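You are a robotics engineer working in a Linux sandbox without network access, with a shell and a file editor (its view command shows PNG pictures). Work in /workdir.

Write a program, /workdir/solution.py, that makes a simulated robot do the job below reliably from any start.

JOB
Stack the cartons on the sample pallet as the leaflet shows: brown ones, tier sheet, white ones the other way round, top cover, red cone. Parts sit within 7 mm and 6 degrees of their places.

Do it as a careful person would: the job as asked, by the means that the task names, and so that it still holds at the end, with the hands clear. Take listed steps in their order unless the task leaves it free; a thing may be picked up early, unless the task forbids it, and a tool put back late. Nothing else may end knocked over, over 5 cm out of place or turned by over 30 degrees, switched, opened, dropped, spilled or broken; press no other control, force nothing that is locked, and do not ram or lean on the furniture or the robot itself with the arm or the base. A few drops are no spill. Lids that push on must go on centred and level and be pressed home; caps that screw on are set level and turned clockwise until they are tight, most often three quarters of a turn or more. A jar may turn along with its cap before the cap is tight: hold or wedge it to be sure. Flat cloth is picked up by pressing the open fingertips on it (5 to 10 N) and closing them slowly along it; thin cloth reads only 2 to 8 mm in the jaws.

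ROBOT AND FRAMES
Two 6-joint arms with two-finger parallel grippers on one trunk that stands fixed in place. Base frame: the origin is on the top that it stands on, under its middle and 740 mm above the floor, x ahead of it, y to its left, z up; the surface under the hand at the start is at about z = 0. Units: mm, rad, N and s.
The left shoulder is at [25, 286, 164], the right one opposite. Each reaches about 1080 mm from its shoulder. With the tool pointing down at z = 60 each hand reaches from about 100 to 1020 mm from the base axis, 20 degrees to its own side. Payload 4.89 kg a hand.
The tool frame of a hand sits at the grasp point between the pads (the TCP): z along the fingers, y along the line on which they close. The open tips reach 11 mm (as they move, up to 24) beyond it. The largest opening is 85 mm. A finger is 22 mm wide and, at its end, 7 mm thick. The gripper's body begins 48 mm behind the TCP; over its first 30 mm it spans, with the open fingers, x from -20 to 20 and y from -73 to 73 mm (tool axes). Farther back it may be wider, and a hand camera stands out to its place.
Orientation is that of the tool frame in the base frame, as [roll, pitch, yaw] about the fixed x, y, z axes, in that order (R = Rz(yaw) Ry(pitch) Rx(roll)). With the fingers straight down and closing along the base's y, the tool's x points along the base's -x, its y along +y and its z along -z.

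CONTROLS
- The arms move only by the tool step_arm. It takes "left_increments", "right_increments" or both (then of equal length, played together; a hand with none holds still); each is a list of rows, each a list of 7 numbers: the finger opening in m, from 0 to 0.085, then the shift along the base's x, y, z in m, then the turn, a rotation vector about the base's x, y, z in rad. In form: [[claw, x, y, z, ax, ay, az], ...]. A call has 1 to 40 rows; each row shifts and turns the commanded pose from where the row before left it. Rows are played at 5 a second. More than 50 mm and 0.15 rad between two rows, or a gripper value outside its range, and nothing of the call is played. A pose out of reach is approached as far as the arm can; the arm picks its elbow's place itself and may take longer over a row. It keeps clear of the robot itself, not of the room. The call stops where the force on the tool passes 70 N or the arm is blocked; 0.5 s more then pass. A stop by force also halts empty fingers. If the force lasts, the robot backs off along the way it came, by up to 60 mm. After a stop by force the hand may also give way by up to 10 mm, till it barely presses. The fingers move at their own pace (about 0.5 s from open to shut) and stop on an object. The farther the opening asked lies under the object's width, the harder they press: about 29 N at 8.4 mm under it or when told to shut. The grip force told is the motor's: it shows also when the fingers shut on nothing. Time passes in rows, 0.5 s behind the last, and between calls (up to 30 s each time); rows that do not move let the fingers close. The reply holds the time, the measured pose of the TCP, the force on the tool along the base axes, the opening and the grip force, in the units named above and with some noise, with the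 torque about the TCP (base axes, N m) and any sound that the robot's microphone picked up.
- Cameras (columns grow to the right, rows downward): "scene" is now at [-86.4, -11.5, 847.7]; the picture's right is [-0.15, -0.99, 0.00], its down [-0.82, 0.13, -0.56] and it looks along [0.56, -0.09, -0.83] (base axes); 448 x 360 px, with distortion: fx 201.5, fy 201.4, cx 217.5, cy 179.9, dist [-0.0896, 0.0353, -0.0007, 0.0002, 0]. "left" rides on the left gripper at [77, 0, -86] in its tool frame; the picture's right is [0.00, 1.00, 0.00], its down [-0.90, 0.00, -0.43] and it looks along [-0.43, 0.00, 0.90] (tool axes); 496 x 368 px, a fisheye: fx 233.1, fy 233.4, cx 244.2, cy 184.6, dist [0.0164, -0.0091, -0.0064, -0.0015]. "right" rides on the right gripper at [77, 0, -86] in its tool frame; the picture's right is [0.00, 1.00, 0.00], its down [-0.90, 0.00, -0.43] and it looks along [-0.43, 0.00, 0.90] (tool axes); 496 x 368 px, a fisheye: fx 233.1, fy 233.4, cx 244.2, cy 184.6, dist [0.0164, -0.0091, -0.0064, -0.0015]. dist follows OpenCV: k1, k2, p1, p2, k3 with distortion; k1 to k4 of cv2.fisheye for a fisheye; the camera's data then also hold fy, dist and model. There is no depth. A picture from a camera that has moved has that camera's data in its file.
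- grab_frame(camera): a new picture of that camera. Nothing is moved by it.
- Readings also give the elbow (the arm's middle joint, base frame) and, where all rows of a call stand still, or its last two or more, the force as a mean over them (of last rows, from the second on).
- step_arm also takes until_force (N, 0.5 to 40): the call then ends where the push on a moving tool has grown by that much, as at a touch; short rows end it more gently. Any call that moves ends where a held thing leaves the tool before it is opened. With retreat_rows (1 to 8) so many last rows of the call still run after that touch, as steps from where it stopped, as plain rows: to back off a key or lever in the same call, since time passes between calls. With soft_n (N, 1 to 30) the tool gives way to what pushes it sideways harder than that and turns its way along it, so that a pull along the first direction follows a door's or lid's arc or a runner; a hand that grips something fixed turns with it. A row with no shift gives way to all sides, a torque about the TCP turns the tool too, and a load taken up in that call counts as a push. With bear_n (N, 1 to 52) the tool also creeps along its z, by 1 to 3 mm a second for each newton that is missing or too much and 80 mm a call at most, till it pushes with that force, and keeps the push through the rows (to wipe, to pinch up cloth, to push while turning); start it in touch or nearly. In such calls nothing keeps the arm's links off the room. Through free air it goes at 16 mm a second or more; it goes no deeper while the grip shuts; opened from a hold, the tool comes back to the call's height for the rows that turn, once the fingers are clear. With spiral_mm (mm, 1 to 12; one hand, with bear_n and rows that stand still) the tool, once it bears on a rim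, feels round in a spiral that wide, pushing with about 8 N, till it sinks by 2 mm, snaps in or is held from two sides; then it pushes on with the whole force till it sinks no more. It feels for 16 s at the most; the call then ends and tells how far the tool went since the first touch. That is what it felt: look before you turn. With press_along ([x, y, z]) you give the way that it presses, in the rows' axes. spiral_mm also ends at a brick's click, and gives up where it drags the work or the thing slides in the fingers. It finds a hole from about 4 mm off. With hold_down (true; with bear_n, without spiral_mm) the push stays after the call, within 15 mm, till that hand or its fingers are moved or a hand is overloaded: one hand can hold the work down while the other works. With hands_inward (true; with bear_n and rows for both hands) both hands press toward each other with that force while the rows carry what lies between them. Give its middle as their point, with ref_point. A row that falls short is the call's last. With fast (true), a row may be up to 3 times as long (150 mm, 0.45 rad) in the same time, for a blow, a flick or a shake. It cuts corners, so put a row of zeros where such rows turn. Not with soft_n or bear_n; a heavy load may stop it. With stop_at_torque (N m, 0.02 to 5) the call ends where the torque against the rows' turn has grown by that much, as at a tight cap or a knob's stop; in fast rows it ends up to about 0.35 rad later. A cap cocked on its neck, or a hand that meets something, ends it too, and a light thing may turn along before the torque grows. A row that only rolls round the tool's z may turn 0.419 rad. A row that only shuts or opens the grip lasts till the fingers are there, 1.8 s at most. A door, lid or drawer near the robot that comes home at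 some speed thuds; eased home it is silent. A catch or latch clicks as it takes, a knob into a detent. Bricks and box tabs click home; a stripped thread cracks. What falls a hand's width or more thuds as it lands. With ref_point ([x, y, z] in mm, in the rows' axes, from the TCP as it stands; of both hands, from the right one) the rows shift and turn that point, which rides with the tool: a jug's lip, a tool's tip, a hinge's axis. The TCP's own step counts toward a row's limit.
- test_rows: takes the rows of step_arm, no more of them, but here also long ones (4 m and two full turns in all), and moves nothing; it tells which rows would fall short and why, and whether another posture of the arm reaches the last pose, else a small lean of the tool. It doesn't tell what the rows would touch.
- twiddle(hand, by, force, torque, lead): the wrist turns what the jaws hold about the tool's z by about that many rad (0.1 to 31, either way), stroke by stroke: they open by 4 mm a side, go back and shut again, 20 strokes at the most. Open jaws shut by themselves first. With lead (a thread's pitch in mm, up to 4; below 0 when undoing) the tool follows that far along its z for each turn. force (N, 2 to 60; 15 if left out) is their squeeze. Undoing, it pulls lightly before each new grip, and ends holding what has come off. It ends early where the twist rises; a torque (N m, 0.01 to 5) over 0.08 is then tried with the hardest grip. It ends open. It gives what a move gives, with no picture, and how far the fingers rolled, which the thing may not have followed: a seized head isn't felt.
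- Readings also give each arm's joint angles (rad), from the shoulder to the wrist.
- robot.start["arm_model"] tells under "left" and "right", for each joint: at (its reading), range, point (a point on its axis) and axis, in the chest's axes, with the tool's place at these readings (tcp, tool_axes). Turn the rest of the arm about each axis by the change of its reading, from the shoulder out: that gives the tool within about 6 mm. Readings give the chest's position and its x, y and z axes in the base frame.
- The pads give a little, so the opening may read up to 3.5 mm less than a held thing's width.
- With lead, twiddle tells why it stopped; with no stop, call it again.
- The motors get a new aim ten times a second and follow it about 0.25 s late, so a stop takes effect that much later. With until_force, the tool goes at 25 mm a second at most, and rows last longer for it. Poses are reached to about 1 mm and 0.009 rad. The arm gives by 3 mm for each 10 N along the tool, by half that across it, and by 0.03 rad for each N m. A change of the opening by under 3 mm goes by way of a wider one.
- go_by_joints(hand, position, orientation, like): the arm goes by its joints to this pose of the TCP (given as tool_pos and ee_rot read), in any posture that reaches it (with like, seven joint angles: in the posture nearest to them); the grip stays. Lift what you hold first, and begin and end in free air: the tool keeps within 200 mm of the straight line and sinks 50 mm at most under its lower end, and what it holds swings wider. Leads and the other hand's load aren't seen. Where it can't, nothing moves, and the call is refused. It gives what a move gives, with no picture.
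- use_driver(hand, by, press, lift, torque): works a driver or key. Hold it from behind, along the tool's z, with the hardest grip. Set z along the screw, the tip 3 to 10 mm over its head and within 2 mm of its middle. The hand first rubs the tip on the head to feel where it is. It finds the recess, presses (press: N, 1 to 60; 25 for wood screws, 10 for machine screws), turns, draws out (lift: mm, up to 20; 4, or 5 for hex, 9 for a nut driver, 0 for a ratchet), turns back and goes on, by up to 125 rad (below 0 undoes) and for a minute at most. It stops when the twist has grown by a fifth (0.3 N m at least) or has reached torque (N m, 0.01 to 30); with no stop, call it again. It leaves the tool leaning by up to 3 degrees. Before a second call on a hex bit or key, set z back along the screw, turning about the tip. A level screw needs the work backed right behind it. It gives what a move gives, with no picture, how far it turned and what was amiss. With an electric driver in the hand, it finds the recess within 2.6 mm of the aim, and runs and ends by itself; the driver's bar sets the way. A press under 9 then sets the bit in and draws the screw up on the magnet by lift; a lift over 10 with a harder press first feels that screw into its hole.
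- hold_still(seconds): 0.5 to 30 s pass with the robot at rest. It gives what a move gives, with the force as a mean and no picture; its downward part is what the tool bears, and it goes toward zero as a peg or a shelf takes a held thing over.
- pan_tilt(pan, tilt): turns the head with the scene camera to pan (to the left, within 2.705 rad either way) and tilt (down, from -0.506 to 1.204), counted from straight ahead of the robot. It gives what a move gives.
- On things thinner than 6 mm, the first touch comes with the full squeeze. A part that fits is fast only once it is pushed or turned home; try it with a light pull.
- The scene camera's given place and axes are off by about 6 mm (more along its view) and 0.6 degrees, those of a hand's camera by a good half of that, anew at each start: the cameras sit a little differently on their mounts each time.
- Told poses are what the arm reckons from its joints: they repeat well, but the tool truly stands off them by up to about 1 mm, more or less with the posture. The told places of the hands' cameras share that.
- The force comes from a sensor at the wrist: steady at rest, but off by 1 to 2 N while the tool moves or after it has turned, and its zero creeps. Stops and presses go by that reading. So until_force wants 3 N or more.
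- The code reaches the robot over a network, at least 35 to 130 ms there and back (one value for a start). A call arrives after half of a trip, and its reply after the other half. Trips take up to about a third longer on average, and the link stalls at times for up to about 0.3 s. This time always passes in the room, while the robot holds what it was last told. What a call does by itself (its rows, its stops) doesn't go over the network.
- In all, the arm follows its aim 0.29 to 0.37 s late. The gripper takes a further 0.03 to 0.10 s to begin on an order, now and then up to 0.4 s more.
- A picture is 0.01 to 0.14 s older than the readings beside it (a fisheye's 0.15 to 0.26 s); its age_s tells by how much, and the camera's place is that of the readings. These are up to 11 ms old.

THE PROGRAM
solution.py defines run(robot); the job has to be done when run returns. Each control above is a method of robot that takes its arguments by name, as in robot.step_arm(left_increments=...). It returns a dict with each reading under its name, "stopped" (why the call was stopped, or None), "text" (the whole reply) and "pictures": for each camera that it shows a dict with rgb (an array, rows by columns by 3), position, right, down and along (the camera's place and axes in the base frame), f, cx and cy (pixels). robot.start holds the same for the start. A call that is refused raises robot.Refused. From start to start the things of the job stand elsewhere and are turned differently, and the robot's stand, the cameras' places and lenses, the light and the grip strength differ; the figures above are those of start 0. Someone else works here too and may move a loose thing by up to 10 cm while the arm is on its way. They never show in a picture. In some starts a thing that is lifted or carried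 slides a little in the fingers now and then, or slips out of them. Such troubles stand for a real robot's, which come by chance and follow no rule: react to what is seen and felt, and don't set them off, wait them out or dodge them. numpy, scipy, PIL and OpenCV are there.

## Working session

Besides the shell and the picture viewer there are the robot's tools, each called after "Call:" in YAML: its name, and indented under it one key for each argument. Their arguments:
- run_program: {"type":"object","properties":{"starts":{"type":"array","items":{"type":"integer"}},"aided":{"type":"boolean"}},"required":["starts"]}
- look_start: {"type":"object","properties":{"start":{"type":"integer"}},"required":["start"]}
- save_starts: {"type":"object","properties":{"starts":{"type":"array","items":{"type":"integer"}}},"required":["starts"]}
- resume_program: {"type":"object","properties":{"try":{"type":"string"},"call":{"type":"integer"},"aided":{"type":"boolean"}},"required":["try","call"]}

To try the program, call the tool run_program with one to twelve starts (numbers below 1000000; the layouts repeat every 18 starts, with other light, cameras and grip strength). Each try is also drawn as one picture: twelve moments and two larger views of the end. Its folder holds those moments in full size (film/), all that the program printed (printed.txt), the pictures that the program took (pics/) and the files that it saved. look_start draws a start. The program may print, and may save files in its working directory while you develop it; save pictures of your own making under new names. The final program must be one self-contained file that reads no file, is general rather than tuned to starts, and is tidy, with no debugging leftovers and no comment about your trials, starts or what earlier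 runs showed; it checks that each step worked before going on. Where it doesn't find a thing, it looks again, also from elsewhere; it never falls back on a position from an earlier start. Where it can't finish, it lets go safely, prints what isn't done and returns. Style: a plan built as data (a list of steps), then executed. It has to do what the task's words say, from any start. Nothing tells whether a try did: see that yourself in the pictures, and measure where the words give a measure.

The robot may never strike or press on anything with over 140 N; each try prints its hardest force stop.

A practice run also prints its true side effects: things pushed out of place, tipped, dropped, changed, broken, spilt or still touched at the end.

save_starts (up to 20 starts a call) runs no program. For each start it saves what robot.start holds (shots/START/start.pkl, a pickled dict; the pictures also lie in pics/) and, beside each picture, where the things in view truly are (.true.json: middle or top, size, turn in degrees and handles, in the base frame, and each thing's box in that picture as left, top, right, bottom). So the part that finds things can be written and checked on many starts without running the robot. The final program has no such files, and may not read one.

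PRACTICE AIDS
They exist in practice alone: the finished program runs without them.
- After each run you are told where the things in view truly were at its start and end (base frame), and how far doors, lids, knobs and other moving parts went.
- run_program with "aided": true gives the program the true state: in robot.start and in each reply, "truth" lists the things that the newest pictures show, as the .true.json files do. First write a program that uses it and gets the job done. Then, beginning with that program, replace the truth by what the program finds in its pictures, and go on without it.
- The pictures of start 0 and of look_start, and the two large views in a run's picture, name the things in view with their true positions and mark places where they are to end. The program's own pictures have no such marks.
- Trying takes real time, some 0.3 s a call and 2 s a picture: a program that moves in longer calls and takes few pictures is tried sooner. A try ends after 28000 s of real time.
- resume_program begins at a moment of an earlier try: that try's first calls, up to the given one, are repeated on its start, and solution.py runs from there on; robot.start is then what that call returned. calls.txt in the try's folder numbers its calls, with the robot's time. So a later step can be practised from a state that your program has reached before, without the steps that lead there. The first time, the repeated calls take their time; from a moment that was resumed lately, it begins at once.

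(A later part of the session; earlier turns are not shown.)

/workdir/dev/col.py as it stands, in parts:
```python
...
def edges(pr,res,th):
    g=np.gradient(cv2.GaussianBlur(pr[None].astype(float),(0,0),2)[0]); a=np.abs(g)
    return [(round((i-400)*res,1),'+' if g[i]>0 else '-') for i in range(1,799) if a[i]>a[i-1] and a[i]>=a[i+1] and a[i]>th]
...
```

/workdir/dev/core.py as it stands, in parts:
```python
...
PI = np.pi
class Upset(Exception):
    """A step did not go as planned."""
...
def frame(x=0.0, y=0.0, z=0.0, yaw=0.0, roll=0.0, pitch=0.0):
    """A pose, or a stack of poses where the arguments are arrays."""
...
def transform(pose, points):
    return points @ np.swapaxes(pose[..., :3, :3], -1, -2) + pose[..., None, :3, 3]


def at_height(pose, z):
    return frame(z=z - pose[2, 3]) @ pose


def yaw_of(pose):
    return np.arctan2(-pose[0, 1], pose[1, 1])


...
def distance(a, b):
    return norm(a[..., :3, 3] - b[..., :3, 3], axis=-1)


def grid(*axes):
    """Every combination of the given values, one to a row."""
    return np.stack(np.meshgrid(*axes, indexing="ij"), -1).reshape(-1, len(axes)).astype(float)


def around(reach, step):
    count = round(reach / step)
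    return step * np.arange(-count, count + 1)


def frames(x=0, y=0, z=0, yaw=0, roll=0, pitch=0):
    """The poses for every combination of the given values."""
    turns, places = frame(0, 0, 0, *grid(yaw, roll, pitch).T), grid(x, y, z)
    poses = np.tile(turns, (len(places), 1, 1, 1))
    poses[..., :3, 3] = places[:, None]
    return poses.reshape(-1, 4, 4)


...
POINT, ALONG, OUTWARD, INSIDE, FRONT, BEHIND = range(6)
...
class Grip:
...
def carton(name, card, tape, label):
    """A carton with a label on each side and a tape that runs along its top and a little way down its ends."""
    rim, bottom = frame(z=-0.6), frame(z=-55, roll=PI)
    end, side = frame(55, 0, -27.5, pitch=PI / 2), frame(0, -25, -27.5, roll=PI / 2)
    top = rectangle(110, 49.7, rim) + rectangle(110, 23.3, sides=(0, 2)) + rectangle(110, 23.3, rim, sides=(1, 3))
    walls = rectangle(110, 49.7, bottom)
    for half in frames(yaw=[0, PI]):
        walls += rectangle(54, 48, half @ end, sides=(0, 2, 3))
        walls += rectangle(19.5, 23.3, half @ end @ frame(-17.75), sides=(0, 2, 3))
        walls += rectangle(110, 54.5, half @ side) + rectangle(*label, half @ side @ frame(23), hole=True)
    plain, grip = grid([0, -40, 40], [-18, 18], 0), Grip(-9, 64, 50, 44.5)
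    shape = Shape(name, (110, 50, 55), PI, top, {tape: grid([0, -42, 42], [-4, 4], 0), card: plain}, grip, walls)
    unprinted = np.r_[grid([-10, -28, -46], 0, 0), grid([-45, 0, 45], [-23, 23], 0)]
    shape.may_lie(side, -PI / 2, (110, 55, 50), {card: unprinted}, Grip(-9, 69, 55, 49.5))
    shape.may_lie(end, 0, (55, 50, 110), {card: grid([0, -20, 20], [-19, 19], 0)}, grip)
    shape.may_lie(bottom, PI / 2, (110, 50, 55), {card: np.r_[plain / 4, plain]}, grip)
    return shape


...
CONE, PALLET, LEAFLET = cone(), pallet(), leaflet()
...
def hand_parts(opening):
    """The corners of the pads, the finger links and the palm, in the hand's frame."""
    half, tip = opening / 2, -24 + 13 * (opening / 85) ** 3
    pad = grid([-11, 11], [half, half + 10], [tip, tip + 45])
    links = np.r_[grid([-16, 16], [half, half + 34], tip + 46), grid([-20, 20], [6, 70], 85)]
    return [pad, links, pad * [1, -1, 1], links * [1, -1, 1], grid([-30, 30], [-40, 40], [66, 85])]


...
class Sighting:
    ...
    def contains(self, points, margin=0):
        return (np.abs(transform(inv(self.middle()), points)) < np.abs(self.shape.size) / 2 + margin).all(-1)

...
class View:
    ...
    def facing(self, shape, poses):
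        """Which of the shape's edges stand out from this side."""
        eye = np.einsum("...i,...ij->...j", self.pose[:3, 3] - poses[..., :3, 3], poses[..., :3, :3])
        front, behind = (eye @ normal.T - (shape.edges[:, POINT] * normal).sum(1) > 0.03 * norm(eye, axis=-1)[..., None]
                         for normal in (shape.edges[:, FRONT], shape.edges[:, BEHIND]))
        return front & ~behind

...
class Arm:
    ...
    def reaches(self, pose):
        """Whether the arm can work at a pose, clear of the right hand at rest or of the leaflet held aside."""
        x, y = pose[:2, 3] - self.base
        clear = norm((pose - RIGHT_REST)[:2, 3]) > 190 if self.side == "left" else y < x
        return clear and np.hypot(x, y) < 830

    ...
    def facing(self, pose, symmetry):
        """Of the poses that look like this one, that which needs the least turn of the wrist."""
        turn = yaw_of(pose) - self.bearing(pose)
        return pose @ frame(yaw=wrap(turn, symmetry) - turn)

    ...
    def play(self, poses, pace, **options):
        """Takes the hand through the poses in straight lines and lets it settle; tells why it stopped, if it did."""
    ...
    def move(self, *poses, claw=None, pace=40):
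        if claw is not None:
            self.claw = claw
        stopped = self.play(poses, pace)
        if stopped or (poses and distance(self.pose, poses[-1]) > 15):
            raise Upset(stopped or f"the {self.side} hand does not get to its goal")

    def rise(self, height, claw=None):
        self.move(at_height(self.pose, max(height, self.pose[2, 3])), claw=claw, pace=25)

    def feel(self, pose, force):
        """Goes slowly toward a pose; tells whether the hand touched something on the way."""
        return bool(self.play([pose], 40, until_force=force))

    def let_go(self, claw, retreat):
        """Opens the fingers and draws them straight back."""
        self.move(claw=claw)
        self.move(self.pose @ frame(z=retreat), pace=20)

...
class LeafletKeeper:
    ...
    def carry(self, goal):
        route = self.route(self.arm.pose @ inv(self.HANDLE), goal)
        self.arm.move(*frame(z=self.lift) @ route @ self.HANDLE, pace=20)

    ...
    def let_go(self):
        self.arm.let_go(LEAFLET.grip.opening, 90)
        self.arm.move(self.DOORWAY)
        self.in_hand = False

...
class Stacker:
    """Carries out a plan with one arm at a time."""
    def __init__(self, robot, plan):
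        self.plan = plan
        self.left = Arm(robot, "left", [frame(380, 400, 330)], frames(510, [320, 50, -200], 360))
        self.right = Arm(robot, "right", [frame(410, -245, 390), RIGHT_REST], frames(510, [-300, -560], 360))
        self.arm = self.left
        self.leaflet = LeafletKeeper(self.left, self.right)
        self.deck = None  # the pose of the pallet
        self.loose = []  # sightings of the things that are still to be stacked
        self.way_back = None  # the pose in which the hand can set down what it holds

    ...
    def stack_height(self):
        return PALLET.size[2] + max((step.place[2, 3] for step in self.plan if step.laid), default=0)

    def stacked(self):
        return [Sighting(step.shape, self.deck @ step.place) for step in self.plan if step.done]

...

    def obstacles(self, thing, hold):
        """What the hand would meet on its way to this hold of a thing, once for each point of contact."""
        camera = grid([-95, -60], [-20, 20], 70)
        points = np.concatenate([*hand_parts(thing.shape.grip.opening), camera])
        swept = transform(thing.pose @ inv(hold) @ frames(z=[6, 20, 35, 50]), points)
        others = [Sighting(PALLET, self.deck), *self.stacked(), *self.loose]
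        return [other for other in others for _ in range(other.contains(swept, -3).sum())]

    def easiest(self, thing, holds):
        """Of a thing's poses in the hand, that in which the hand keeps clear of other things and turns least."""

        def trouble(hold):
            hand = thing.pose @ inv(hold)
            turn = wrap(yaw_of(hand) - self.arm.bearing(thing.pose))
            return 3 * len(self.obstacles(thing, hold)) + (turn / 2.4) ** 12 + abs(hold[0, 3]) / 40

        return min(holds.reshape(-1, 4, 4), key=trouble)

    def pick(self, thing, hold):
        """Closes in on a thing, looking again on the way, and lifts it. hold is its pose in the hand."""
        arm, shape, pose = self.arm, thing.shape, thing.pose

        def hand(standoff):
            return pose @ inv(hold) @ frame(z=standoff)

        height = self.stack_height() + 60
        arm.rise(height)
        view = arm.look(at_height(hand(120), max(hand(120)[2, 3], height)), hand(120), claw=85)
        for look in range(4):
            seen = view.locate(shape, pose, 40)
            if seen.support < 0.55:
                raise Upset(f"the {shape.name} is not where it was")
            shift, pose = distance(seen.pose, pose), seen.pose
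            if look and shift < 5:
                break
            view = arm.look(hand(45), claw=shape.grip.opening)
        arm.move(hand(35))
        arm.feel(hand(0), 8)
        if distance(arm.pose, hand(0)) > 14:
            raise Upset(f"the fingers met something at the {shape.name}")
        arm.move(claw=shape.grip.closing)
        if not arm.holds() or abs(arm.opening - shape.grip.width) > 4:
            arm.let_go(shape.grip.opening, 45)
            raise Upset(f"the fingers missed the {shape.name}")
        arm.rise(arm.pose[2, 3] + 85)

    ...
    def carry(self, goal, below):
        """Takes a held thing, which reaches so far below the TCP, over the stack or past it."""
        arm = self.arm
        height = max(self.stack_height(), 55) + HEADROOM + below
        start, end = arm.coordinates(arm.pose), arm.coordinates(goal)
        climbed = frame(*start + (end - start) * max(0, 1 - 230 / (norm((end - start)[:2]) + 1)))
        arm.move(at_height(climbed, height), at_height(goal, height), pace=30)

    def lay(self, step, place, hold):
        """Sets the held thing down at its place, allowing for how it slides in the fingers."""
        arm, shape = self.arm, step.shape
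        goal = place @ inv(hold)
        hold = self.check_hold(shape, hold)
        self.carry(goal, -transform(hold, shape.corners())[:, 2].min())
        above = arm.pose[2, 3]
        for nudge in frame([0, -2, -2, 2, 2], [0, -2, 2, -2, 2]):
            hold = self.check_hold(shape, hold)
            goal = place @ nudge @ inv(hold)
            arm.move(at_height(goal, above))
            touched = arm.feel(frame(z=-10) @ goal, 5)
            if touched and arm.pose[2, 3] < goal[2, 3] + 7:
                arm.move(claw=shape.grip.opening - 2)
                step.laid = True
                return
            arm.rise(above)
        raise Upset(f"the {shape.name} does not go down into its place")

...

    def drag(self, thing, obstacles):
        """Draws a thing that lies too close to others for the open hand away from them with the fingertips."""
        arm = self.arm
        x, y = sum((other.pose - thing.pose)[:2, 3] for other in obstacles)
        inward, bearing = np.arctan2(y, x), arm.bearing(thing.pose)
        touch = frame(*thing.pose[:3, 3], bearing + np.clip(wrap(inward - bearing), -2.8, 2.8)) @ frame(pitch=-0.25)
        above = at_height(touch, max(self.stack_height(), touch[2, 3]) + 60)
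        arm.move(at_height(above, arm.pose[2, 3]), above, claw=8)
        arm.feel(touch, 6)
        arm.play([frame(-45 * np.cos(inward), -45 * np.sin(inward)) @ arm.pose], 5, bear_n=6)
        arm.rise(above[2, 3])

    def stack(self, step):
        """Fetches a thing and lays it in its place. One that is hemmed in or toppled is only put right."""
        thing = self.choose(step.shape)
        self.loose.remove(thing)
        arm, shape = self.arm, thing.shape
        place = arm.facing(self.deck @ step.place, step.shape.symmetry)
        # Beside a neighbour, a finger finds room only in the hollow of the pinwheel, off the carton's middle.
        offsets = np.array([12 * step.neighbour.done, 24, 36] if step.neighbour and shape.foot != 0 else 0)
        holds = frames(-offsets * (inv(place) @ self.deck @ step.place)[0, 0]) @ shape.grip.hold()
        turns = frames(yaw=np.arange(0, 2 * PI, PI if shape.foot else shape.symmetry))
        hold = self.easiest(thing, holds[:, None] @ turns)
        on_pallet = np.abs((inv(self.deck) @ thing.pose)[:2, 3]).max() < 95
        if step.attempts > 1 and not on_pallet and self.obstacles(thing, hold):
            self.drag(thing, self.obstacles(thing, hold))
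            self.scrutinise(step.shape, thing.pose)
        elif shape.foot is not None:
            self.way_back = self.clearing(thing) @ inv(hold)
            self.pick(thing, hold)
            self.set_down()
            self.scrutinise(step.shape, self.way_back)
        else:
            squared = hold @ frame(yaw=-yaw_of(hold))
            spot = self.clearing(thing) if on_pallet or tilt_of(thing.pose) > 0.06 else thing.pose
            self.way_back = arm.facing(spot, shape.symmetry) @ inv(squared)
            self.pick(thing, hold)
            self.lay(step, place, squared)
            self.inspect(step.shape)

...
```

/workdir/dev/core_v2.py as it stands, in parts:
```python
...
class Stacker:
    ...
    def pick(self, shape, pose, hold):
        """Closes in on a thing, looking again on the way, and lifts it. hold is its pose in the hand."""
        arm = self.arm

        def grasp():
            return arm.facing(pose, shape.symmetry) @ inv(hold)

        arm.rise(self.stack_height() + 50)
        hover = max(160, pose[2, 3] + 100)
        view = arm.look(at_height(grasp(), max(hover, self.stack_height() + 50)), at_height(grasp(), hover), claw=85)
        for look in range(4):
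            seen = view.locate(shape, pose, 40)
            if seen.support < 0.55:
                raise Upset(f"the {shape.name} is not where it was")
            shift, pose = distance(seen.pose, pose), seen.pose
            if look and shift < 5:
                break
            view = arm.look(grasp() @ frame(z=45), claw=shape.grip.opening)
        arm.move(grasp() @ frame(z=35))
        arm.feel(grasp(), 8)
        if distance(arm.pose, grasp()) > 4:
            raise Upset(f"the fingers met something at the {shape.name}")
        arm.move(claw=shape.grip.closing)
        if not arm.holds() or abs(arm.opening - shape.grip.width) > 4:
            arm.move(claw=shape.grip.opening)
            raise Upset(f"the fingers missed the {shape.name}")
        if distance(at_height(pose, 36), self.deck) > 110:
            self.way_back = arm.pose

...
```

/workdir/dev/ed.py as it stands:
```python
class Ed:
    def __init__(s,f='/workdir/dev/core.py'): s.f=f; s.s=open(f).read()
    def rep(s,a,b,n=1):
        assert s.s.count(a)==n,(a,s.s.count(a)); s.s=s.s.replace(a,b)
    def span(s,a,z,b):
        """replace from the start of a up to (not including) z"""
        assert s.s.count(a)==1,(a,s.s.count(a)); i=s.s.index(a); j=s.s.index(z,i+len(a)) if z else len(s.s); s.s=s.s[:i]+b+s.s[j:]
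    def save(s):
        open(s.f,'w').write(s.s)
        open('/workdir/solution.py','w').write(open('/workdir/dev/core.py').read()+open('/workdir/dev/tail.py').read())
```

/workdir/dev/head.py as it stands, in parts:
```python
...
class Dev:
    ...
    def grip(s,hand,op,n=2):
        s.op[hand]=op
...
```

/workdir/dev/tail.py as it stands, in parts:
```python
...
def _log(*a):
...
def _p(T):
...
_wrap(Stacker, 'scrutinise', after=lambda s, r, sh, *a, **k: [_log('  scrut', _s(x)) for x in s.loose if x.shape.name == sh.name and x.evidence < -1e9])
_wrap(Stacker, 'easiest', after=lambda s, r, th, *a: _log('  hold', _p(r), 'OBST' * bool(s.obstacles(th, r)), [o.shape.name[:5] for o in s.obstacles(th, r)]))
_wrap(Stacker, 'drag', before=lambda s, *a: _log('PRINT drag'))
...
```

View /workdir/dev/t.png

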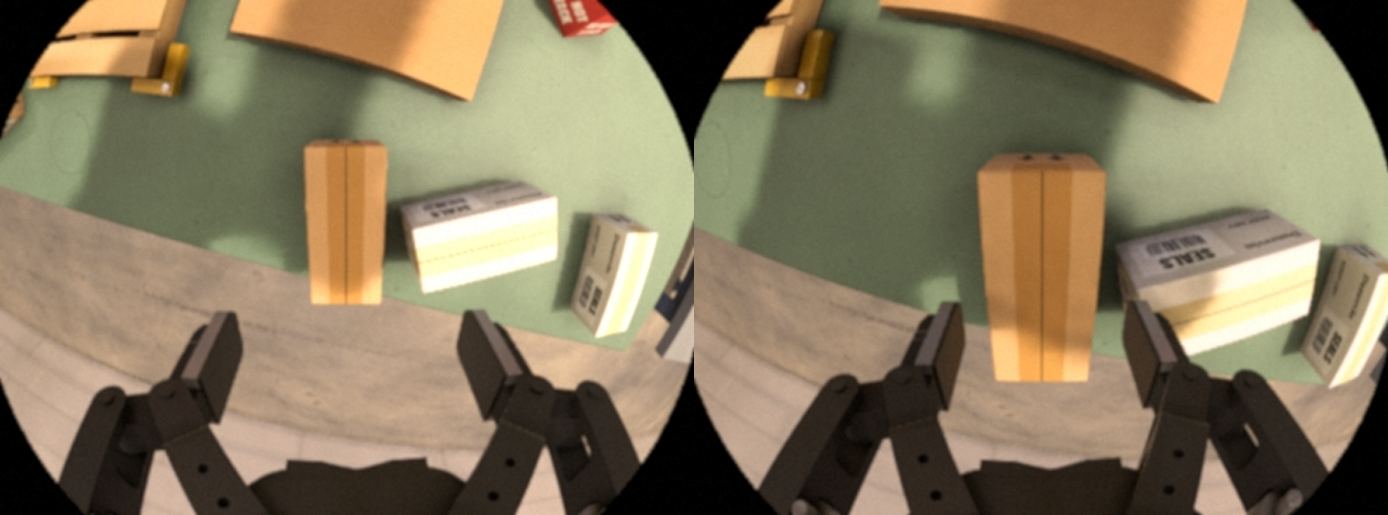

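```bash
cd /workdir; python - <<'E'
import sys; sys.path.insert(0,'/workdir/dev')
from ed import Ed
e=Ed()
e.rep("Grip(-9, 64, 50, 44.5)","Grip(-9, 60, 50, 44.5)")
e.rep("Grip(-9, 69, 55, 49.5)","Grip(-9, 66, 55, 49.5)")
e.rep('''    """The corners of the pads, the finger links and the palm, in the hand's frame."""''','''    """Points round the pads, the finger links and the palm, in the hand's frame."""''')
e.rep("pad = grid([-11, 11], [half, half + 10], [tip, tip + 45])","pad = grid([-11, 0, 11], [half, half + 13], [tip, tip + 45])")
e.rep('''        self.way_back = None  #''','''        self.snags = []  # poses on the way to which the fingers met something
        self.way_back = None  #''')
e.span("    def obstacles(self, thing, hold):","    def easiest(",'''    def collisions(self, points, margin):
        """How many of the points lie in the things that are known to stand about."""
        others = [Sighting(PALLET, self.deck), *self.stacked(), *self.loose]
        return sum(other.contains(points, margin).sum() for other in others)

    def crowding(self, thing, hold, margin=0):
        """How much is in the way of the hand that takes this hold of a thing."""
        hand, camera = thing.pose @ inv(hold), grid([-95, -60], [-20, 20], 70)
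        points = np.concatenate([*hand_parts(thing.shape.grip.opening), camera])
        snagged = any(distance(hand, snag) < 30 and hand[:3, 1] @ snag[:3, 1] > 0.7 for snag in self.snags)
        return self.collisions(transform(hand @ frames(z=[6, 20, 35, 50]), points), margin) + snagged

''')
e.rep("3 * len(self.obstacles(thing, hold))","3 * self.crowding(thing, hold, 2)")
e.rep('''            raise Upset(f"the fingers met something''','''            self.snags.extend(hand(0) @ frames(yaw=[0, PI]))
            raise Upset(f"the fingers met something''')
e.rep("arm.move(claw=shape.grip.opening - 2)","arm.move(claw=shape.grip.opening)")
e.span("    def drag(self, thing, obstacles):","    def stack(self, step):",'''    def drag(self, thing, hold):
        """Draws a thing that lies too close to others for this hold into the clear with the fingertips."""

        def trouble(shift):
            moved = replace(thing, pose=frame(*shift) @ thing.pose)
            footprint = transform(moved.pose, thing.shape.edges[:, POINT]) * [1, 1, 0] + [0, 0, 20]
            return self.crowding(moved, hold, 8) + self.collisions(footprint, 0) + (norm(shift) + shift[0]) / 100

        arm = self.arm
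        shift = min(transform(frames(yaw=around(PI, PI / 8)), grid([20, 35, 50], 0, 0)).reshape(-1, 3), key=trouble)
        touch = thing.pose @ inv(self.easiest(thing, inv(frames(yaw=around(PI, PI / 8), pitch=-0.25))))
        touch = frame(*-shift / norm(shift) * thing.shape.grip.width / 4) @ touch  # pressed at the rear, it won't tip
        above = at_height(touch, max(self.stack_height(), touch[2, 3]) + 60)
        arm.move(at_height(above, arm.pose[2, 3]), above, claw=8)
        arm.feel(touch, 6)
        arm.play([frame(*shift) @ arm.pose], 5, bear_n=6)
        arm.rise(above[2, 3])

''')
e.rep('''self.obstacles(thing, hold):
            self.drag(thing, self.obstacles(thing, hold))''','''self.crowding(thing, hold):
            self.drag(thing, hold)''')
e.save()
t=Ed('/workdir/dev/tail.py')
t.rep("'OBST' * bool(s.obstacles(th, r)), [o.shape.name[:5] for o in s.obstacles(th, r)]","'OBST' * bool(s.crowding(th, r, 2)), s.crowding(th, r), s.crowding(th, r, 2)")
open(t.f,'w').write(t.s)
E
cat > dev/hem.py <<'E'

# sets a thing down tight beside a neighbour, for practising the recovery
_H = dict(rng=None)
_lay = Stacker.lay
def _lay2(s, step, place, hold):
    if _H['rng'] is None: _H['rng'] = np.random.default_rng(int(abs(s.left.mount[0, 3]) * 1e6))
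    rng = _H['rng']
    if step.attempts == 1 and step.name in _HEM:
        near = [o for o in s.loose if 'carton' in o.shape.name and s.arm.reaches(o.pose)]
        for _ in range(300 * bool(near)):
            o = near[rng.integers(len(near))]; gap = rng.uniform(1, 12); side = rng.choice([-1, 1])
            half = step.shape.size[1] / 2
            T = at_height(o.pose, step.shape.size[2]) @ frame(rng.uniform(-20, 20), side * (25 + half + gap)); far = T @ frame(0, side * 25)
            pts = np.concatenate([transform(p, step.shape.edges[:, POINT]) for p in (T, far, far @ frame(0, side * 22))]) * [1, 1, 0] + [0, 0, 20]
            if s.collisions(pts, 0) or T[0, 3] > 690 or not -700 < T[1, 3] < 430 or not s.arm.reaches(far): continue
            arm = s.arm; h = arm.facing(far, step.shape.symmetry if step.shape is not CONE else PI) @ inv(hold)
            s.carry(h, 70); arm.feel(frame(z=-10) @ h, 5); arm.let_go(66, 60)
            p = frame(*(far @ frame(0, side * (half + 19)))[:2, 3], 100, yaw_of(h)); arm.move(p, claw=0); arm.move(at_height(p, 45), pace=15)
            arm.feel(frame(*(T - far)[:2, 3] * 30 / 25) @ arm.pose, 8); arm.move(at_height(p, 45), at_height(p, 120))
            _log('DROP hemmed', _p(T), gap)
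            raise Upset('on purpose')
    _lay(s, step, place, hold)
Stacker.lay = _lay2
E
awk 'length>120{print FILENAME": "FNR}' dev/core.py; cat dev/core.py dev/tail.py dev/hem.py > solution.py; echo "_HEM=['brown carton 1','brown carton 4','white carton 1','white carton 3']" >> solution.py; python -c "import solution"
```

```text
(no output)
```

Call:
run_program:
  starts: [107,94,103,106]
  aided: true

```text
start 107: the program ran to its end; ended at 1049 s after 435 calls; force stops 0; side effects: none; picture: runs/030_start107/film.png
truly, at the start (base frame, mm): pourer carton middle [655.0, -330.0, 28.0], turned -63.0 degrees; pourer carton middle [666.0, 49.0, 28.0], turned -165.0 degrees; pourer carton middle [469.0, -611.0, 28.0], turned -46.0 degrees; pourer carton middle [672.0, -69.0, 28.0], turned -94.0 degrees; seal carton middle [649.0, 378.0, 28.0], turned -161.0 degrees; seal carton middle [652.0, -503.0, 28.0], turned -172.0 degrees; seal carton middle [658.0, 208.0, 28.0], turned -59.0 degrees; seal carton middle [682.0, -601.0, 28.0], turned 175.0 degrees; small tier sheet middle [465.0, -385.0, 20.0], turned 90.0 degrees; top cover middle [480.0, 81.0, 12.0], turned 179.0 degrees; warning cone middle [434.0, 243.0, 35.0], turned -52.0 degrees; sample pallet middle [520.0, -150.0, 18.0], turned 90.0 degrees; leaflet middle [238.0, -53.0, 133.0], turned 91.0 degrees
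truly, at the end (base frame, mm): pourer carton middle [463.0, -122.0, 64.0], turned 90.0 degrees; pourer carton middle [494.0, -206.0, 64.0], turned 0.0 degrees; seal carton middle [493.0, -93.0, 123.0], turned 180.0 degrees; seal carton middle [463.0, -175.0, 123.0], turned -90.0 degrees; seal carton middle [547.0, -205.0, 123.0], turned -179.0 degrees; small tier sheet middle [521.0, -148.0, 93.0], turned 90.0 degrees; top cover middle [520.0, -150.0, 142.0], turned -90.0 degrees; warning cone middle [519.0, -150.0, 188.0], turned 0.0 degrees
Done: the pallet is stacked.

start 94: the program ran to its end; ended at 1098 s after 436 calls; force stops 0; side effects: none; picture: runs/030_start94/film.png
truly, at the start (base frame, mm): pourer carton middle [687.0, -219.0, 28.0], turned 74.0 degrees; pourer carton middle [681.0, -49.0, 28.0], turned 116.0 degrees; pourer carton middle [666.0, -409.0, 28.0], turned -148.0 degrees; pourer carton middle [612.0, 105.0, 28.0], turned -126.0 degrees; seal carton middle [625.0, 300.0, 28.0], turned 160.0 degrees; seal carton middle [498.0, -620.0, 28.0], turned -2.0 degrees; seal carton middle [352.0, 295.0, 28.0], turned -84.0 degrees; seal carton middle [626.0, -545.0, 28.0], turned 63.0 degrees; small tier sheet middle [465.0, -385.0, 20.0], turned 90.0 degrees; top cover middle [426.0, 92.0, 12.0], turned 11.0 degrees; warning cone middle [484.0, 304.0, 35.0], turned 102.0 degrees; sample pallet middle [520.0, -150.0, 18.0], turned 90.0 degrees
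truly, at the end (base frame, mm): pourer carton middle [494.0, -206.0, 64.0], turned 0.0 degrees; pourer carton middle [464.0, -124.0, 64.0], turned 90.0 degrees; seal carton middle [494.0, -94.0, 123.0], turned 180.0 degrees; seal carton middle [547.0, -206.0, 123.0], turned 0.0 degrees; seal carton middle [465.0, -176.0, 123.0], turned 90.0 degrees; small tier sheet middle [521.0, -150.0, 93.0], turned 90.0 degrees; top cover middle [521.0, -150.0, 142.0], turned 90.0 degrees; warning cone middle [519.0, -150.0, 188.0], turned 90.0 degrees
Done: the pallet is stacked.

start 103: the program ran to its end; ended at 1093 s after 448 calls; force stops 0; side effects: none; picture: runs/030_start103/film.png
truly, at the start (base frame, mm): pourer carton middle [691.0, -267.0, 28.0], turned -97.0 degrees; pourer carton middle [687.0, -74.0, 28.0], turned 81.0 degrees; pourer carton middle [454.0, -552.0, 28.0], turned 37.0 degrees; pourer carton middle [653.0, 100.0, 28.0], turned -104.0 degrees; seal carton middle [571.0, 403.0, 28.0], turned -15.0 degrees; seal carton middle [645.0, -467.0, 28.0], turned -169.0 degrees; seal carton middle [649.0, 268.0, 28.0], turned 157.0 degrees; seal carton middle [631.0, -606.0, 28.0], turned -25.0 degrees; small tier sheet middle [465.0, -385.0, 20.0], turned 90.0 degrees; top cover middle [462.0, 77.0, 12.0], turned 25.0 degrees; warning cone middle [370.0, 331.0, 35.0], turned -95.0 degrees; sample pallet middle [520.0, -150.0, 18.0], turned 90.0 degrees; leaflet middle [193.0, -82.0, 133.0], turned 84.0 degrees
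truly, at the end (base frame, mm): pourer carton middle [491.0, -207.0, 64.0], turned 0.0 degrees; pourer carton middle [464.0, -123.0, 64.0], turned -90.0 degrees; seal carton middle [493.0, -93.0, 123.0], turned 0.0 degrees; seal carton middle [546.0, -207.0, 123.0], turned 180.0 degrees; seal carton middle [463.0, -178.0, 123.0], turned 90.0 degrees; small tier sheet middle [519.0, -150.0, 93.0], turned 90.0 degrees; top cover middle [520.0, -150.0, 142.0], turned 90.0 degrees; warning cone middle [519.0, -151.0, 188.0], turned -90.0 degrees
Done: the pallet is stacked.

start 106: the program ran to its end; ended at 1005 s after 417 calls; force stops 0; side effects: none; picture: runs/030_start106/film.png
truly, at the start (base frame, mm): pourer carton middle [619.0, -319.0, 28.0], turned -179.0 degrees; pourer carton middle [716.0, -195.0, 28.0], turned -95.0 degrees; pourer carton middle [662.0, -388.0, 28.0], turned -177.0 degrees; pourer carton middle [674.0, -20.0, 28.0], turned 66.0 degrees; seal carton middle [649.0, 194.0, 28.0], turned -178.0 degrees; seal carton middle [699.0, -491.0, 28.0], turned 88.0 degrees; seal carton middle [594.0, 285.0, 28.0], turned -6.0 degrees; seal carton middle [475.0, -546.0, 28.0], turned -36.0 degrees; small tier sheet middle [465.0, -385.0, 20.0], turned 90.0 degrees; top cover middle [460.0, 112.0, 12.0], turned 27.0 degrees; warning cone middle [639.0, 95.0, 35.0], turned -106.0 degrees; sample pallet middle [520.0, -150.0, 18.0], turned 90.0 degrees; leaflet middle [195.0, -140.0, 133.0], turned 88.0 degrees
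truly, at the end (base frame, mm): pourer carton middle [494.0, -208.0, 64.0], turned -180.0 degrees; pourer carton middle [463.0, -124.0, 64.0], turned 90.0 degrees; seal carton middle [493.0, -94.0, 123.0], turned -180.0 degrees; seal carton middle [547.0, -208.0, 123.0], turned 180.0 degrees; seal carton middle [463.0, -178.0, 123.0], turned 90.0 degrees; small tier sheet middle [520.0, -151.0, 93.0], turned 90.0 degrees; top cover middle [521.0, -151.0, 142.0], turned 90.0 degrees; warning cone middle [520.0, -151.0, 188.0], turned -90.0 degrees
Done: the pallet is stacked.
```

```bash
cd /workdir && cp dev/core.py solution.py && wc -l solution.py && cat solution.py | sed -n 1,420p
```

```text
1048 solution.py
"""Stacks the sample pallet: brown cartons, tier sheet, white cartons, top cover and red cone.

make_plan lists the steps and Stacker executes them. Things are found by laying models of their edges over the
pictures of the hand cameras, and each step is checked in the same way. A thing that has been moved, has slipped
or has toppled is looked for again and put right. The leaflet stands within the sweep of the right arm, so the
left hand holds it aside while that arm works and then sets it back.

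Lengths are in mm, angles in rad. A pose is a 4 x 4 matrix in the base frame. A thing's frame lies in the
middle of its top, the leaflet's under its foot. A hand's frame is the tool frame turned so that z points
from the fingers to the wrist.
"""

from dataclasses import dataclass, field, replace
from itertools import permutations

import cv2
import numpy as np
from numpy.linalg import inv, norm
from scipy.optimize import least_squares
from scipy.spatial.transform import Rotation

PI = np.pi


class Upset(Exception):
    """A step did not go as planned."""


# ------------------------------------------------------------------------------------------------ geometry

def frame(x=0.0, y=0.0, z=0.0, yaw=0.0, roll=0.0, pitch=0.0):
    """A pose, or a stack of poses where the arguments are arrays."""
    values = np.stack(np.broadcast_arrays(x, y, z, yaw, roll, pitch), -1)
    pose = np.tile(np.eye(4), values.shape[:-1] + (1, 1))
    pose[..., :3, :3] = Rotation.from_euler("ZXY", values[..., 3:]).as_matrix()
    pose[..., :3, 3] = values[..., :3]
    return pose


def transform(pose, points):
    return points @ np.swapaxes(pose[..., :3, :3], -1, -2) + pose[..., None, :3, 3]


def at_height(pose, z):
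    return frame(z=z - pose[2, 3]) @ pose


def yaw_of(pose):
    return np.arctan2(-pose[0, 1], pose[1, 1])


def tilt_of(pose):
    return np.arccos(np.clip(pose[..., 2, 2], -1, 1))


def wrap(angle, period=2 * PI):
    return (angle + period / 2) % period - period / 2


def distance(a, b):
    return norm(a[..., :3, 3] - b[..., :3, 3], axis=-1)


def grid(*axes):
    """Every combination of the given values, one to a row."""
    return np.stack(np.meshgrid(*axes, indexing="ij"), -1).reshape(-1, len(axes)).astype(float)


def around(reach, step):
    count = round(reach / step)
    return step * np.arange(-count, count + 1)


def frames(x=0, y=0, z=0, yaw=0, roll=0, pitch=0):
    """The poses for every combination of the given values."""
    turns, places = frame(0, 0, 0, *grid(yaw, roll, pitch).T), grid(x, y, z)
    poses = np.tile(turns, (len(places), 1, 1, 1))
    poses[..., :3, 3] = places[:, None]
    return poses.reshape(-1, 4, 4)


# ------------------------------------------------------------------------------------------------ the things

SQUARE = np.array([[1, 1, 0], [-1, 1, 0], [-1, -1, 0], [1, -1, 0]]) / 2
CONE_TAPER = 32 / 70

# A sample of an edge holds its point, its direction, the way off its face, a point that has the face's colour,
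# the normal of the face, and the normal of a face that must be turned away for the edge to stand out.
POINT, ALONG, OUTWARD, INSIDE, FRONT, BEHIND = range(6)

# Ranges of redness and yellowness, counted from the colour of the mat.
KRAFT, KRAFT_TAPE = (0.1, 0.6, -0.01, 0.5), (0.1, 0.6, 0.16, 0.5)
PALE, PALE_TAPE = (0.05, 0.33, -0.4, -0.02), (0.05, 0.36, -0.15, 0.17)
RED, MAT = (0.55, 3, -0.4, 0.3), (-0.1, 0.1, -0.12, 0.12)


@dataclass(frozen=True)
class Grip:
    height: float  # of the TCP over the thing's top
    opening: float  # of the fingers on their way in and out
    width: float  # of the thing between the pads
    closing: float  # the opening asked for to hold it; jaws that are told to shut would squash a carton
    lean: float = 0  # of the hand about the line on which it closes

    def hold(self):
        """The thing's pose in the hand."""
        return inv(frame(z=self.height, pitch=self.lean))


@dataclass(eq=False)
class Shape:
    name: str
    size: tuple
    symmetry: float  # the turn after which it looks the same
    edges: list
    spots: dict  # points on it, by their colour
    grip: Grip = None
    detail: list = field(default_factory=list)  # edges that show only from close by or from the side
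    toppled: list = field(default_factory=list)  # its shapes when it lies with another face up
    foot: float = None  # of a toppled shape: the direction in which to tip it toward standing

    def __post_init__(self):
        self.edges = np.array(self.edges)

    def in_full(self):
        return replace(self, edges=[*self.edges, *self.detail], detail=[])

    def corners(self):
        top = SQUARE * self.size
        return np.r_[top, top - [0, 0, self.size[2]]]

    def may_lie(self, face, foot, size, spots, grip):
        """Enters a way in which the thing may come to lie: with the face that has this pose on top."""
        edges = self.in_full().edges
        edges[:, [POINT, INSIDE]] -= face[:3, 3]
        self.toppled.append(Shape(self.name, size, 2 * PI, edges @ face[:3, :3], spots, grip, foot=foot))


def face_normal(corners):
    normal = np.cross(corners[1] - corners[0], corners[2] - corners[1])
    return normal / norm(normal)


def outline(corners, sides=range(4), hole=False, inset=4, inside=None, behind=None):
    """Samples along the rim of a face whose corners run anticlockwise."""
    front = face_normal(corners)
    back = -front if behind is None else face_normal(behind)
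    samples = []
    for side in sides:
        a, b = corners[side], corners[(side + 1) % 4]
        along = (b - a) / norm(b - a)
        outward = np.cross(along, front) * (-1 if hole else 1)
        for point in np.linspace(a + inset * along, b - inset * along, int(np.clip(norm(b - a) / 5, 7, 16))):
            samples.append([point, along, outward, point - 5 * outward if inside is None else inside, front, back])
    return samples


def rectangle(length, width, pose=frame(), **options):
    return outline(transform(pose, SQUARE * [length, width, 0]), **options)


def carton(name, card, tape, label):
    """A carton with a label on each side and a tape that runs along its top and a little way down its ends."""
    rim, bottom = frame(z=-0.6), frame(z=-55, roll=PI)
    end, side = frame(55, 0, -27.5, pitch=PI / 2), frame(0, -25, -27.5, roll=PI / 2)
    top = rectangle(110, 49.7, rim) + rectangle(110, 23.3, sides=(0, 2)) + rectangle(110, 23.3, rim, sides=(1, 3))
    walls = rectangle(110, 49.7, bottom)
    for half in frames(yaw=[0, PI]):
        walls += rectangle(54, 48, half @ end, sides=(0, 2, 3))
        walls += rectangle(19.5, 23.3, half @ end @ frame(-17.75), sides=(0, 2, 3))
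        walls += rectangle(110, 54.5, half @ side) + rectangle(*label, half @ side @ frame(23), hole=True)
    plain, grip = grid([0, -40, 40], [-18, 18], 0), Grip(-9, 60, 50, 44.5)
    shape = Shape(name, (110, 50, 55), PI, top, {tape: grid([0, -42, 42], [-4, 4], 0), card: plain}, grip, walls)
    unprinted = np.r_[grid([-10, -28, -46], 0, 0), grid([-45, 0, 45], [-23, 23], 0)]
    shape.may_lie(side, -PI / 2, (110, 55, 50), {card: unprinted}, Grip(-9, 66, 55, 49.5))
    shape.may_lie(end, 0, (55, 50, 110), {card: grid([0, -20, 20], [-19, 19], 0)}, grip)
    shape.may_lie(bottom, PI / 2, (110, 50, 55), {card: np.r_[plain / 4, plain]}, grip)
    return shape


def panel(name, side, height, colour):
    """A square board that is held by the bridge between its two finger holes."""
    holes = rectangle(34, 26, frame(y=21), hole=True) + rectangle(34, 26, frame(y=-21), hole=True)
    spots = {colour: grid([0, -70, 70], [0, -70, 70], 0)}
    return Shape(name, (side, side, height), PI, rectangle(side, side) + holes, spots, Grip(7, 28, 16, 10))


def cone():
    """A blunt pyramid. Its faces look alike, so only its silhouette counts."""
    top, foot, tip = SQUARE * 22, SQUARE * 54 - [0, 0, 70], np.array([0, 0, -6])
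    faces = [top, foot[::-1], *(np.array([foot[k - 1], foot[k], top[k], top[k - 1]]) for k in range(4))]
    edges = []
    for face, behind in permutations(faces, 2):
        shared = (face[:, None] == behind).all(2).any(1)
        edges += outline(face, np.flatnonzero(shared & np.roll(shared, -1)), inside=tip, behind=behind)
    spots = grid([0, -6, 6], [0, -6, 6], 0)
    shape = Shape("red cone", (54, 54, 70), PI / 2, edges, {RED: spots}, Grip(-3, 60, 33, 26))
    flank = frame(z=-45, pitch=PI / 2 + np.arctan(CONE_TAPER / 2)) @ frame(z=22)
    spots = transform(inv(flank), spots + 2 * tip)
    shape.may_lie(flank, 0, (80, 54, 43), {RED: spots}, Grip(-16, 72, 48, 40, lean=-0.3))
    return shape


def pallet():
    edges = rectangle(176, 176, inset=40)
    for gap in frames(x=[-54.75, -18.25, 18.25, 54.75]):
        edges += rectangle(6.5, 176, gap, sides=(1, 3), hole=True)
    return Shape("pallet", (176, 176, 36), PI, edges, {KRAFT: grid([0, -70, 70], [0, -70, 70], 0)})


def leaflet():
    """A page that leans back on a stand. Its frame is at the foot, so its height counts as negative."""
    page = frame(22.3, 0, 133.5, pitch=PI / 3)
    margins = transform(page, grid([140, 10, -140], [0, -200, 200, -105, 105], 0))
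    return Shape("leaflet", (193, 420, -265), 2 * PI, rectangle(300, 420, page), {PALE: margins}, Grip(256, 60, 3, 0))


BROWN, WHITE = carton("brown carton", KRAFT, KRAFT_TAPE, (51, 37)), carton("white carton", PALE, PALE_TAPE, (32, 30))
SHEET, COVER = panel("tier sheet", 166, 4, PALE), panel("top cover", 176, 23, KRAFT)
CONE, PALLET, LEAFLET = cone(), pallet(), leaflet()
BARE_MAT = Shape("bare mat", (220, 220, 0), PI / 2, [], {MAT: grid(around(110, 10), around(110, 10), 0)})


def hand_parts(opening):
    """Points round the pads, the finger links and the palm, in the hand's frame."""
    half, tip = opening / 2, -24 + 13 * (opening / 85) ** 3
    pad = grid([-11, 0, 11], [half, half + 13], [tip, tip + 45])
    links = np.r_[grid([-16, 16], [half, half + 34], tip + 46), grid([-20, 20], [6, 70], 85)]
    return [pad, links, pad * [1, -1, 1], links * [1, -1, 1], grid([-30, 30], [-40, 40], [66, 85])]


# ------------------------------------------------------------------------------------------------ seeing

# How freely a fit may change x, y, z, yaw, roll and pitch.
LEVEL = np.array([20, 20, 0, 0.2, 0, 0])
FREE = np.array([20, 20, 10, 0.2, 0.1, 0.1])
HELD = np.array([10, 1, 10, 0.01, 0.01, 0.2])
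MOUNT = np.array([4, 4, 6, 0.008, 0.008, 0.008])

RANDOM = np.random.default_rng(0)


@dataclass(eq=False)
class Sighting:
    shape: Shape
    pose: np.ndarray
    support: float = 0  # the share of its edges that the picture shows
    evidence: float = -np.inf  # edges shown, less a penalty for those that are missing

    def middle(self):
        return self.pose @ frame(z=-self.shape.size[2] / 2)

    def contains(self, points, margin=0):
        return (np.abs(transform(inv(self.middle()), points)) < np.abs(self.shape.size) / 2 + margin).all(-1)

    def overlaps(self, other):
        core = grid(*3 * [around(0.35, 0.35)]) * self.shape.size
        return other.contains(transform(self.middle(), core), 2).any()


def difference(a, b, level):
    """How much two colours differ at a level of light; hue counts for more than brightness."""
    return norm((a - b) / (level + 600) @ np.float32([[0, 1, 0], [0.5, -1, 1], [0, 0, -1]]), axis=-1)


class View:
    """A hand camera's picture, with the means to lay shapes over it."""

    def __init__(self, picture, hand, opening, mount):
        self.told = np.eye(4)
        self.told[:3] = np.array([picture[key] for key in ("right", "down", "along", "position")]).T
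        self.pose, self.hand = self.told @ mount, hand
        self.focal = np.array([picture["f"], picture["fy"]])
        self.centre = np.array([picture["cx"], picture["cy"]])
        self.lens = np.r_[1, picture["dist"]][::-1]
        self.light = cv2.GaussianBlur(np.float32(picture["rgb"]) ** 2, (0, 0), 0.7)
        self.hue = self.hues(np.sqrt(self.light))
        self.washed_out = self.light.min(2) > 230 ** 2
        self.clear = np.zeros(self.light.shape[:2], np.uint8)
        cv2.fillConvexPoly(self.clear, cv2.convexHull(cv2.findNonZero(np.uint8(self.light[..., 1] > 1600))), 1)
        for part in hand_parts(opening):
            self.hide(transform(hand, part))
        self.clear = cv2.erode(self.clear, np.ones((5, 5)), borderValue=0)

    @staticmethod
    def hues(rgb):
        """Redness and yellowness relative to the green mat, which cancels the camera's colour cast."""
        r, g, b = np.moveaxis(np.log(rgb + 8), 2, 0)
        hue = np.dstack([r - g, g - b])
        lit = hue[rgb[..., 1] > 70]
        greenest = np.argsort(lit[:, 0] - 0.7 * np.minimum(lit[:, 1], 0.2))[:len(lit) // 6]
        hue -= np.median(lit[greenest], 0)
        glare = rgb[..., 0] > 248
        hue[glare, 0] = np.maximum(hue[glare, 0], 0.2)
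        return hue

    def hide(self, points):
        """Leaves out of account the part of the picture that these points span."""
        cv2.fillConvexPoly(self.clear, cv2.convexHull(np.int32(self.project(points))), 0)

    def project(self, points):
        local = (points - self.pose[:3, 3]) @ self.pose[:3, :3]
        radius = np.hypot(local[..., 0], local[..., 1]) + 1e-9
        angle = np.arctan2(radius, local[..., 2])
        scale = angle * np.polyval(self.lens, np.minimum(angle, 1.3) ** 2) / radius
        return local[..., :2] * scale[..., None] * self.focal + self.centre

    def at(self, image, points):
        pixels = np.clip(self.project(points) + 0.5, 0, np.array(image.shape[1::-1]) - 1).astype(int)
        return image[pixels[..., 1], pixels[..., 0]]

    def colour_match(self, shape, poses, spots=slice(None)):
        """The share of the shape's spots that have their colour; hidden and washed-out ones count in part."""
        hits = []
        for (red0, red1, yellow0, yellow1), points in shape.spots.items():
            right = cv2.inRange(self.hue, (red0, yellow0), (red1, yellow1)) > 0
            right = np.where(self.clear, np.maximum(right, 0.3 * self.washed_out), 0.6)
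            hits.append(self.at(right, transform(poses, points[spots])))
        return np.concatenate(hits, -1).mean(-1)

    def facing(self, shape, poses):
        """Which of the shape's edges stand out from this side."""
        eye = np.einsum("...i,...ij->...j", self.pose[:3, 3] - poses[..., :3, 3], poses[..., :3, :3])
        front, behind = (eye @ normal.T - (shape.edges[:, POINT] * normal).sum(1) > 0.03 * norm(eye, axis=-1)[..., None]
                         for normal in (shape.edges[:, FRONT], shape.edges[:, BEHIND]))
        return front & ~behind

    def contrast(self, shape, poses, probe):
        """For each pose, how much more than by chance the picture changes across the shape's edges."""
        facing = self.facing(shape, poses)
        used = facing.any(0)
        points, outward = shape.edges[used, POINT], shape.edges[used, OUTWARD]
        light = np.where(self.clear[..., None], self.light, np.nan)
        inner, outer = (self.at(light, transform(poses, points + way * outward)) for way in (-probe, probe))
        change = np.tanh(difference(inner, outer, (inner + outer) / 2) / 0.3) - 0.35
        return np.nansum(change * facing[:, used], 1) / len(used)

    def find_edges(self, shape, pose, reach):
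        """For each visible edge sample: its point, its pixel, its normal in the picture, and how far along
        that normal the picture has an edge (nan where it has none within reach pixels)."""
        visible = self.facing(shape, pose) & (self.at(self.clear, transform(pose, shape.edges[:, POINT])) > 0)
        edges = shape.edges[visible]
        points = edges[:, POINT]
        pixel, ahead, off, inside = (self.project(transform(pose, p)) for p in
                                     (points, points + edges[:, ALONG], points + edges[:, OUTWARD], edges[:, INSIDE]))
        along = (ahead - pixel) / norm(ahead - pixel, axis=1, keepdims=True)
        normal = along[:, ::-1] * [1, -1]
        normal *= np.sign((normal * (off - pixel)).sum(1, keepdims=True))
        if not visible.any():
            return points, pixel, normal, np.zeros(0)
        steps = around(reach + 2, 0.25)
        line = pixel[:, None] + steps[:, None] * normal[:, None]
        line[:, 0] = np.where(norm(pixel - inside, axis=1, keepdims=True) > 3, inside, pixel - 3 * normal)
        profile = np.mean([cv2.remap(self.light, np.float32(line + way * along[:, None]), None, cv2.INTER_LINEAR)
                           for way in (-1.5, 0, 1.5)], 0)
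        change = difference(profile[:, :1], profile, profile.mean(1, keepdims=True))
        rise = cv2.GaussianBlur(change[:, 9:-1] - change[:, 1:-9], (7, 1), 2)
        rise, steps, peak = rise[:, 1:-1], steps[6:-6], rise[:, 1:-1] >= np.maximum(rise[:, :-2], rise[:, 2:])
        merit = np.tanh(rise / 0.2) * np.exp(-0.5 * (steps / reach) ** 2) * (peak & (rise > 0.05))
        return points, pixel, normal, np.where(merit.any(1), steps[merit.argmax(1)], np.nan)

    def judge(self, shape, pose):
        """How well the picture bears out that the shape has this pose."""
        if self.colour_match(shape, pose) < 0.62:
            return Sighting(shape, pose)
        points, _, _, offsets = self.find_edges(shape, pose, 1.5)
        offsets = offsets[np.isfinite(offsets) | ~self.at(self.washed_out, transform(pose, points))]
        hits = np.nansum(np.exp(-(offsets / 1.3) ** 2))
        expected = max(len(offsets), 0.6 * self.facing(shape, pose).sum(), 1)
        return Sighting(shape, pose, hits / expected, hits - 0.4 * len(offsets))

    def refine(self, shape, guess, slack):
        return self.judge(shape, fit(shape, [guess], [self], slack))

    def sightings(self, shape, poses, step, count, slack=LEVEL):
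        """Fits the most promising of the poses, which lie about a step apart."""
        poses = poses[self.colour_match(shape, poses, slice(1)) > 0.55]
        poses = poses[self.colour_match(shape, poses) > 0.64]
        batches = np.array_split(poses, len(poses) // 2000 + 1)
        merit = np.concatenate([self.contrast(shape, batch, 0.8 * step) for batch in batches])
        corners = shape.corners()[:4:1 if shape.symmetry < PI else 2]
        found = []
        while len(found) < count and merit.max(initial=0) > 0:
            guess = poses[merit.argmax()]
            found.append(self.refine(shape, guess, slack))
            swing = norm(transform(poses, corners[:1]) - transform(guess, corners), axis=2).min(1)
            merit[np.maximum(swing / 2, distance(poses, guess)) < 2.2 * step] = 0
        return found

    def best(self, shape, expected, poses, step, slack=LEVEL):
        """The best sighting of a thing at its expected pose or at one of the others."""
        found = [self.refine(shape, expected, slack), *self.sightings(shape, poses, step, 4, slack)]
        return max(found, key=lambda seen: seen.evidence)

    def locate(self, shape, guess, reach):
        """Looks for a level thing near a pose."""
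        return self.best(shape, guess, guess @ frames(around(reach, 2), around(reach, 2), 0, around(0.15, 0.03)), 2)

    def search(self, shape, height):
        """Looks all round under the hand for level things whose top is at a height."""
        below = frame(*self.hand[:2, 3], height)
        poses = below @ frames(around(280, 5), around(280, 5), 0, np.arange(0, shape.symmetry, 10 / shape.size[0]))
        return self.sightings(shape, poses[distance(poses, below) <= 280], 5, 8)


def fit(shape, guesses, views, slack):
    """Draws a shape onto the edges in the views, from a guess at its pose in each of them.

    With six more slacks, the camera's mount is fitted too, and the views are corrected for it.
    """
    pose = guesses[0]

    def apply(state):
        if len(slack) > 6:
            for view in views:
                view.pose = view.told @ frame(*(state * slack)[6:])
        return pose @ frame(*(state * slack)[:6])

    def misfit(state, matches):
        moved, errors = apply(state), [0.3 * state]
```

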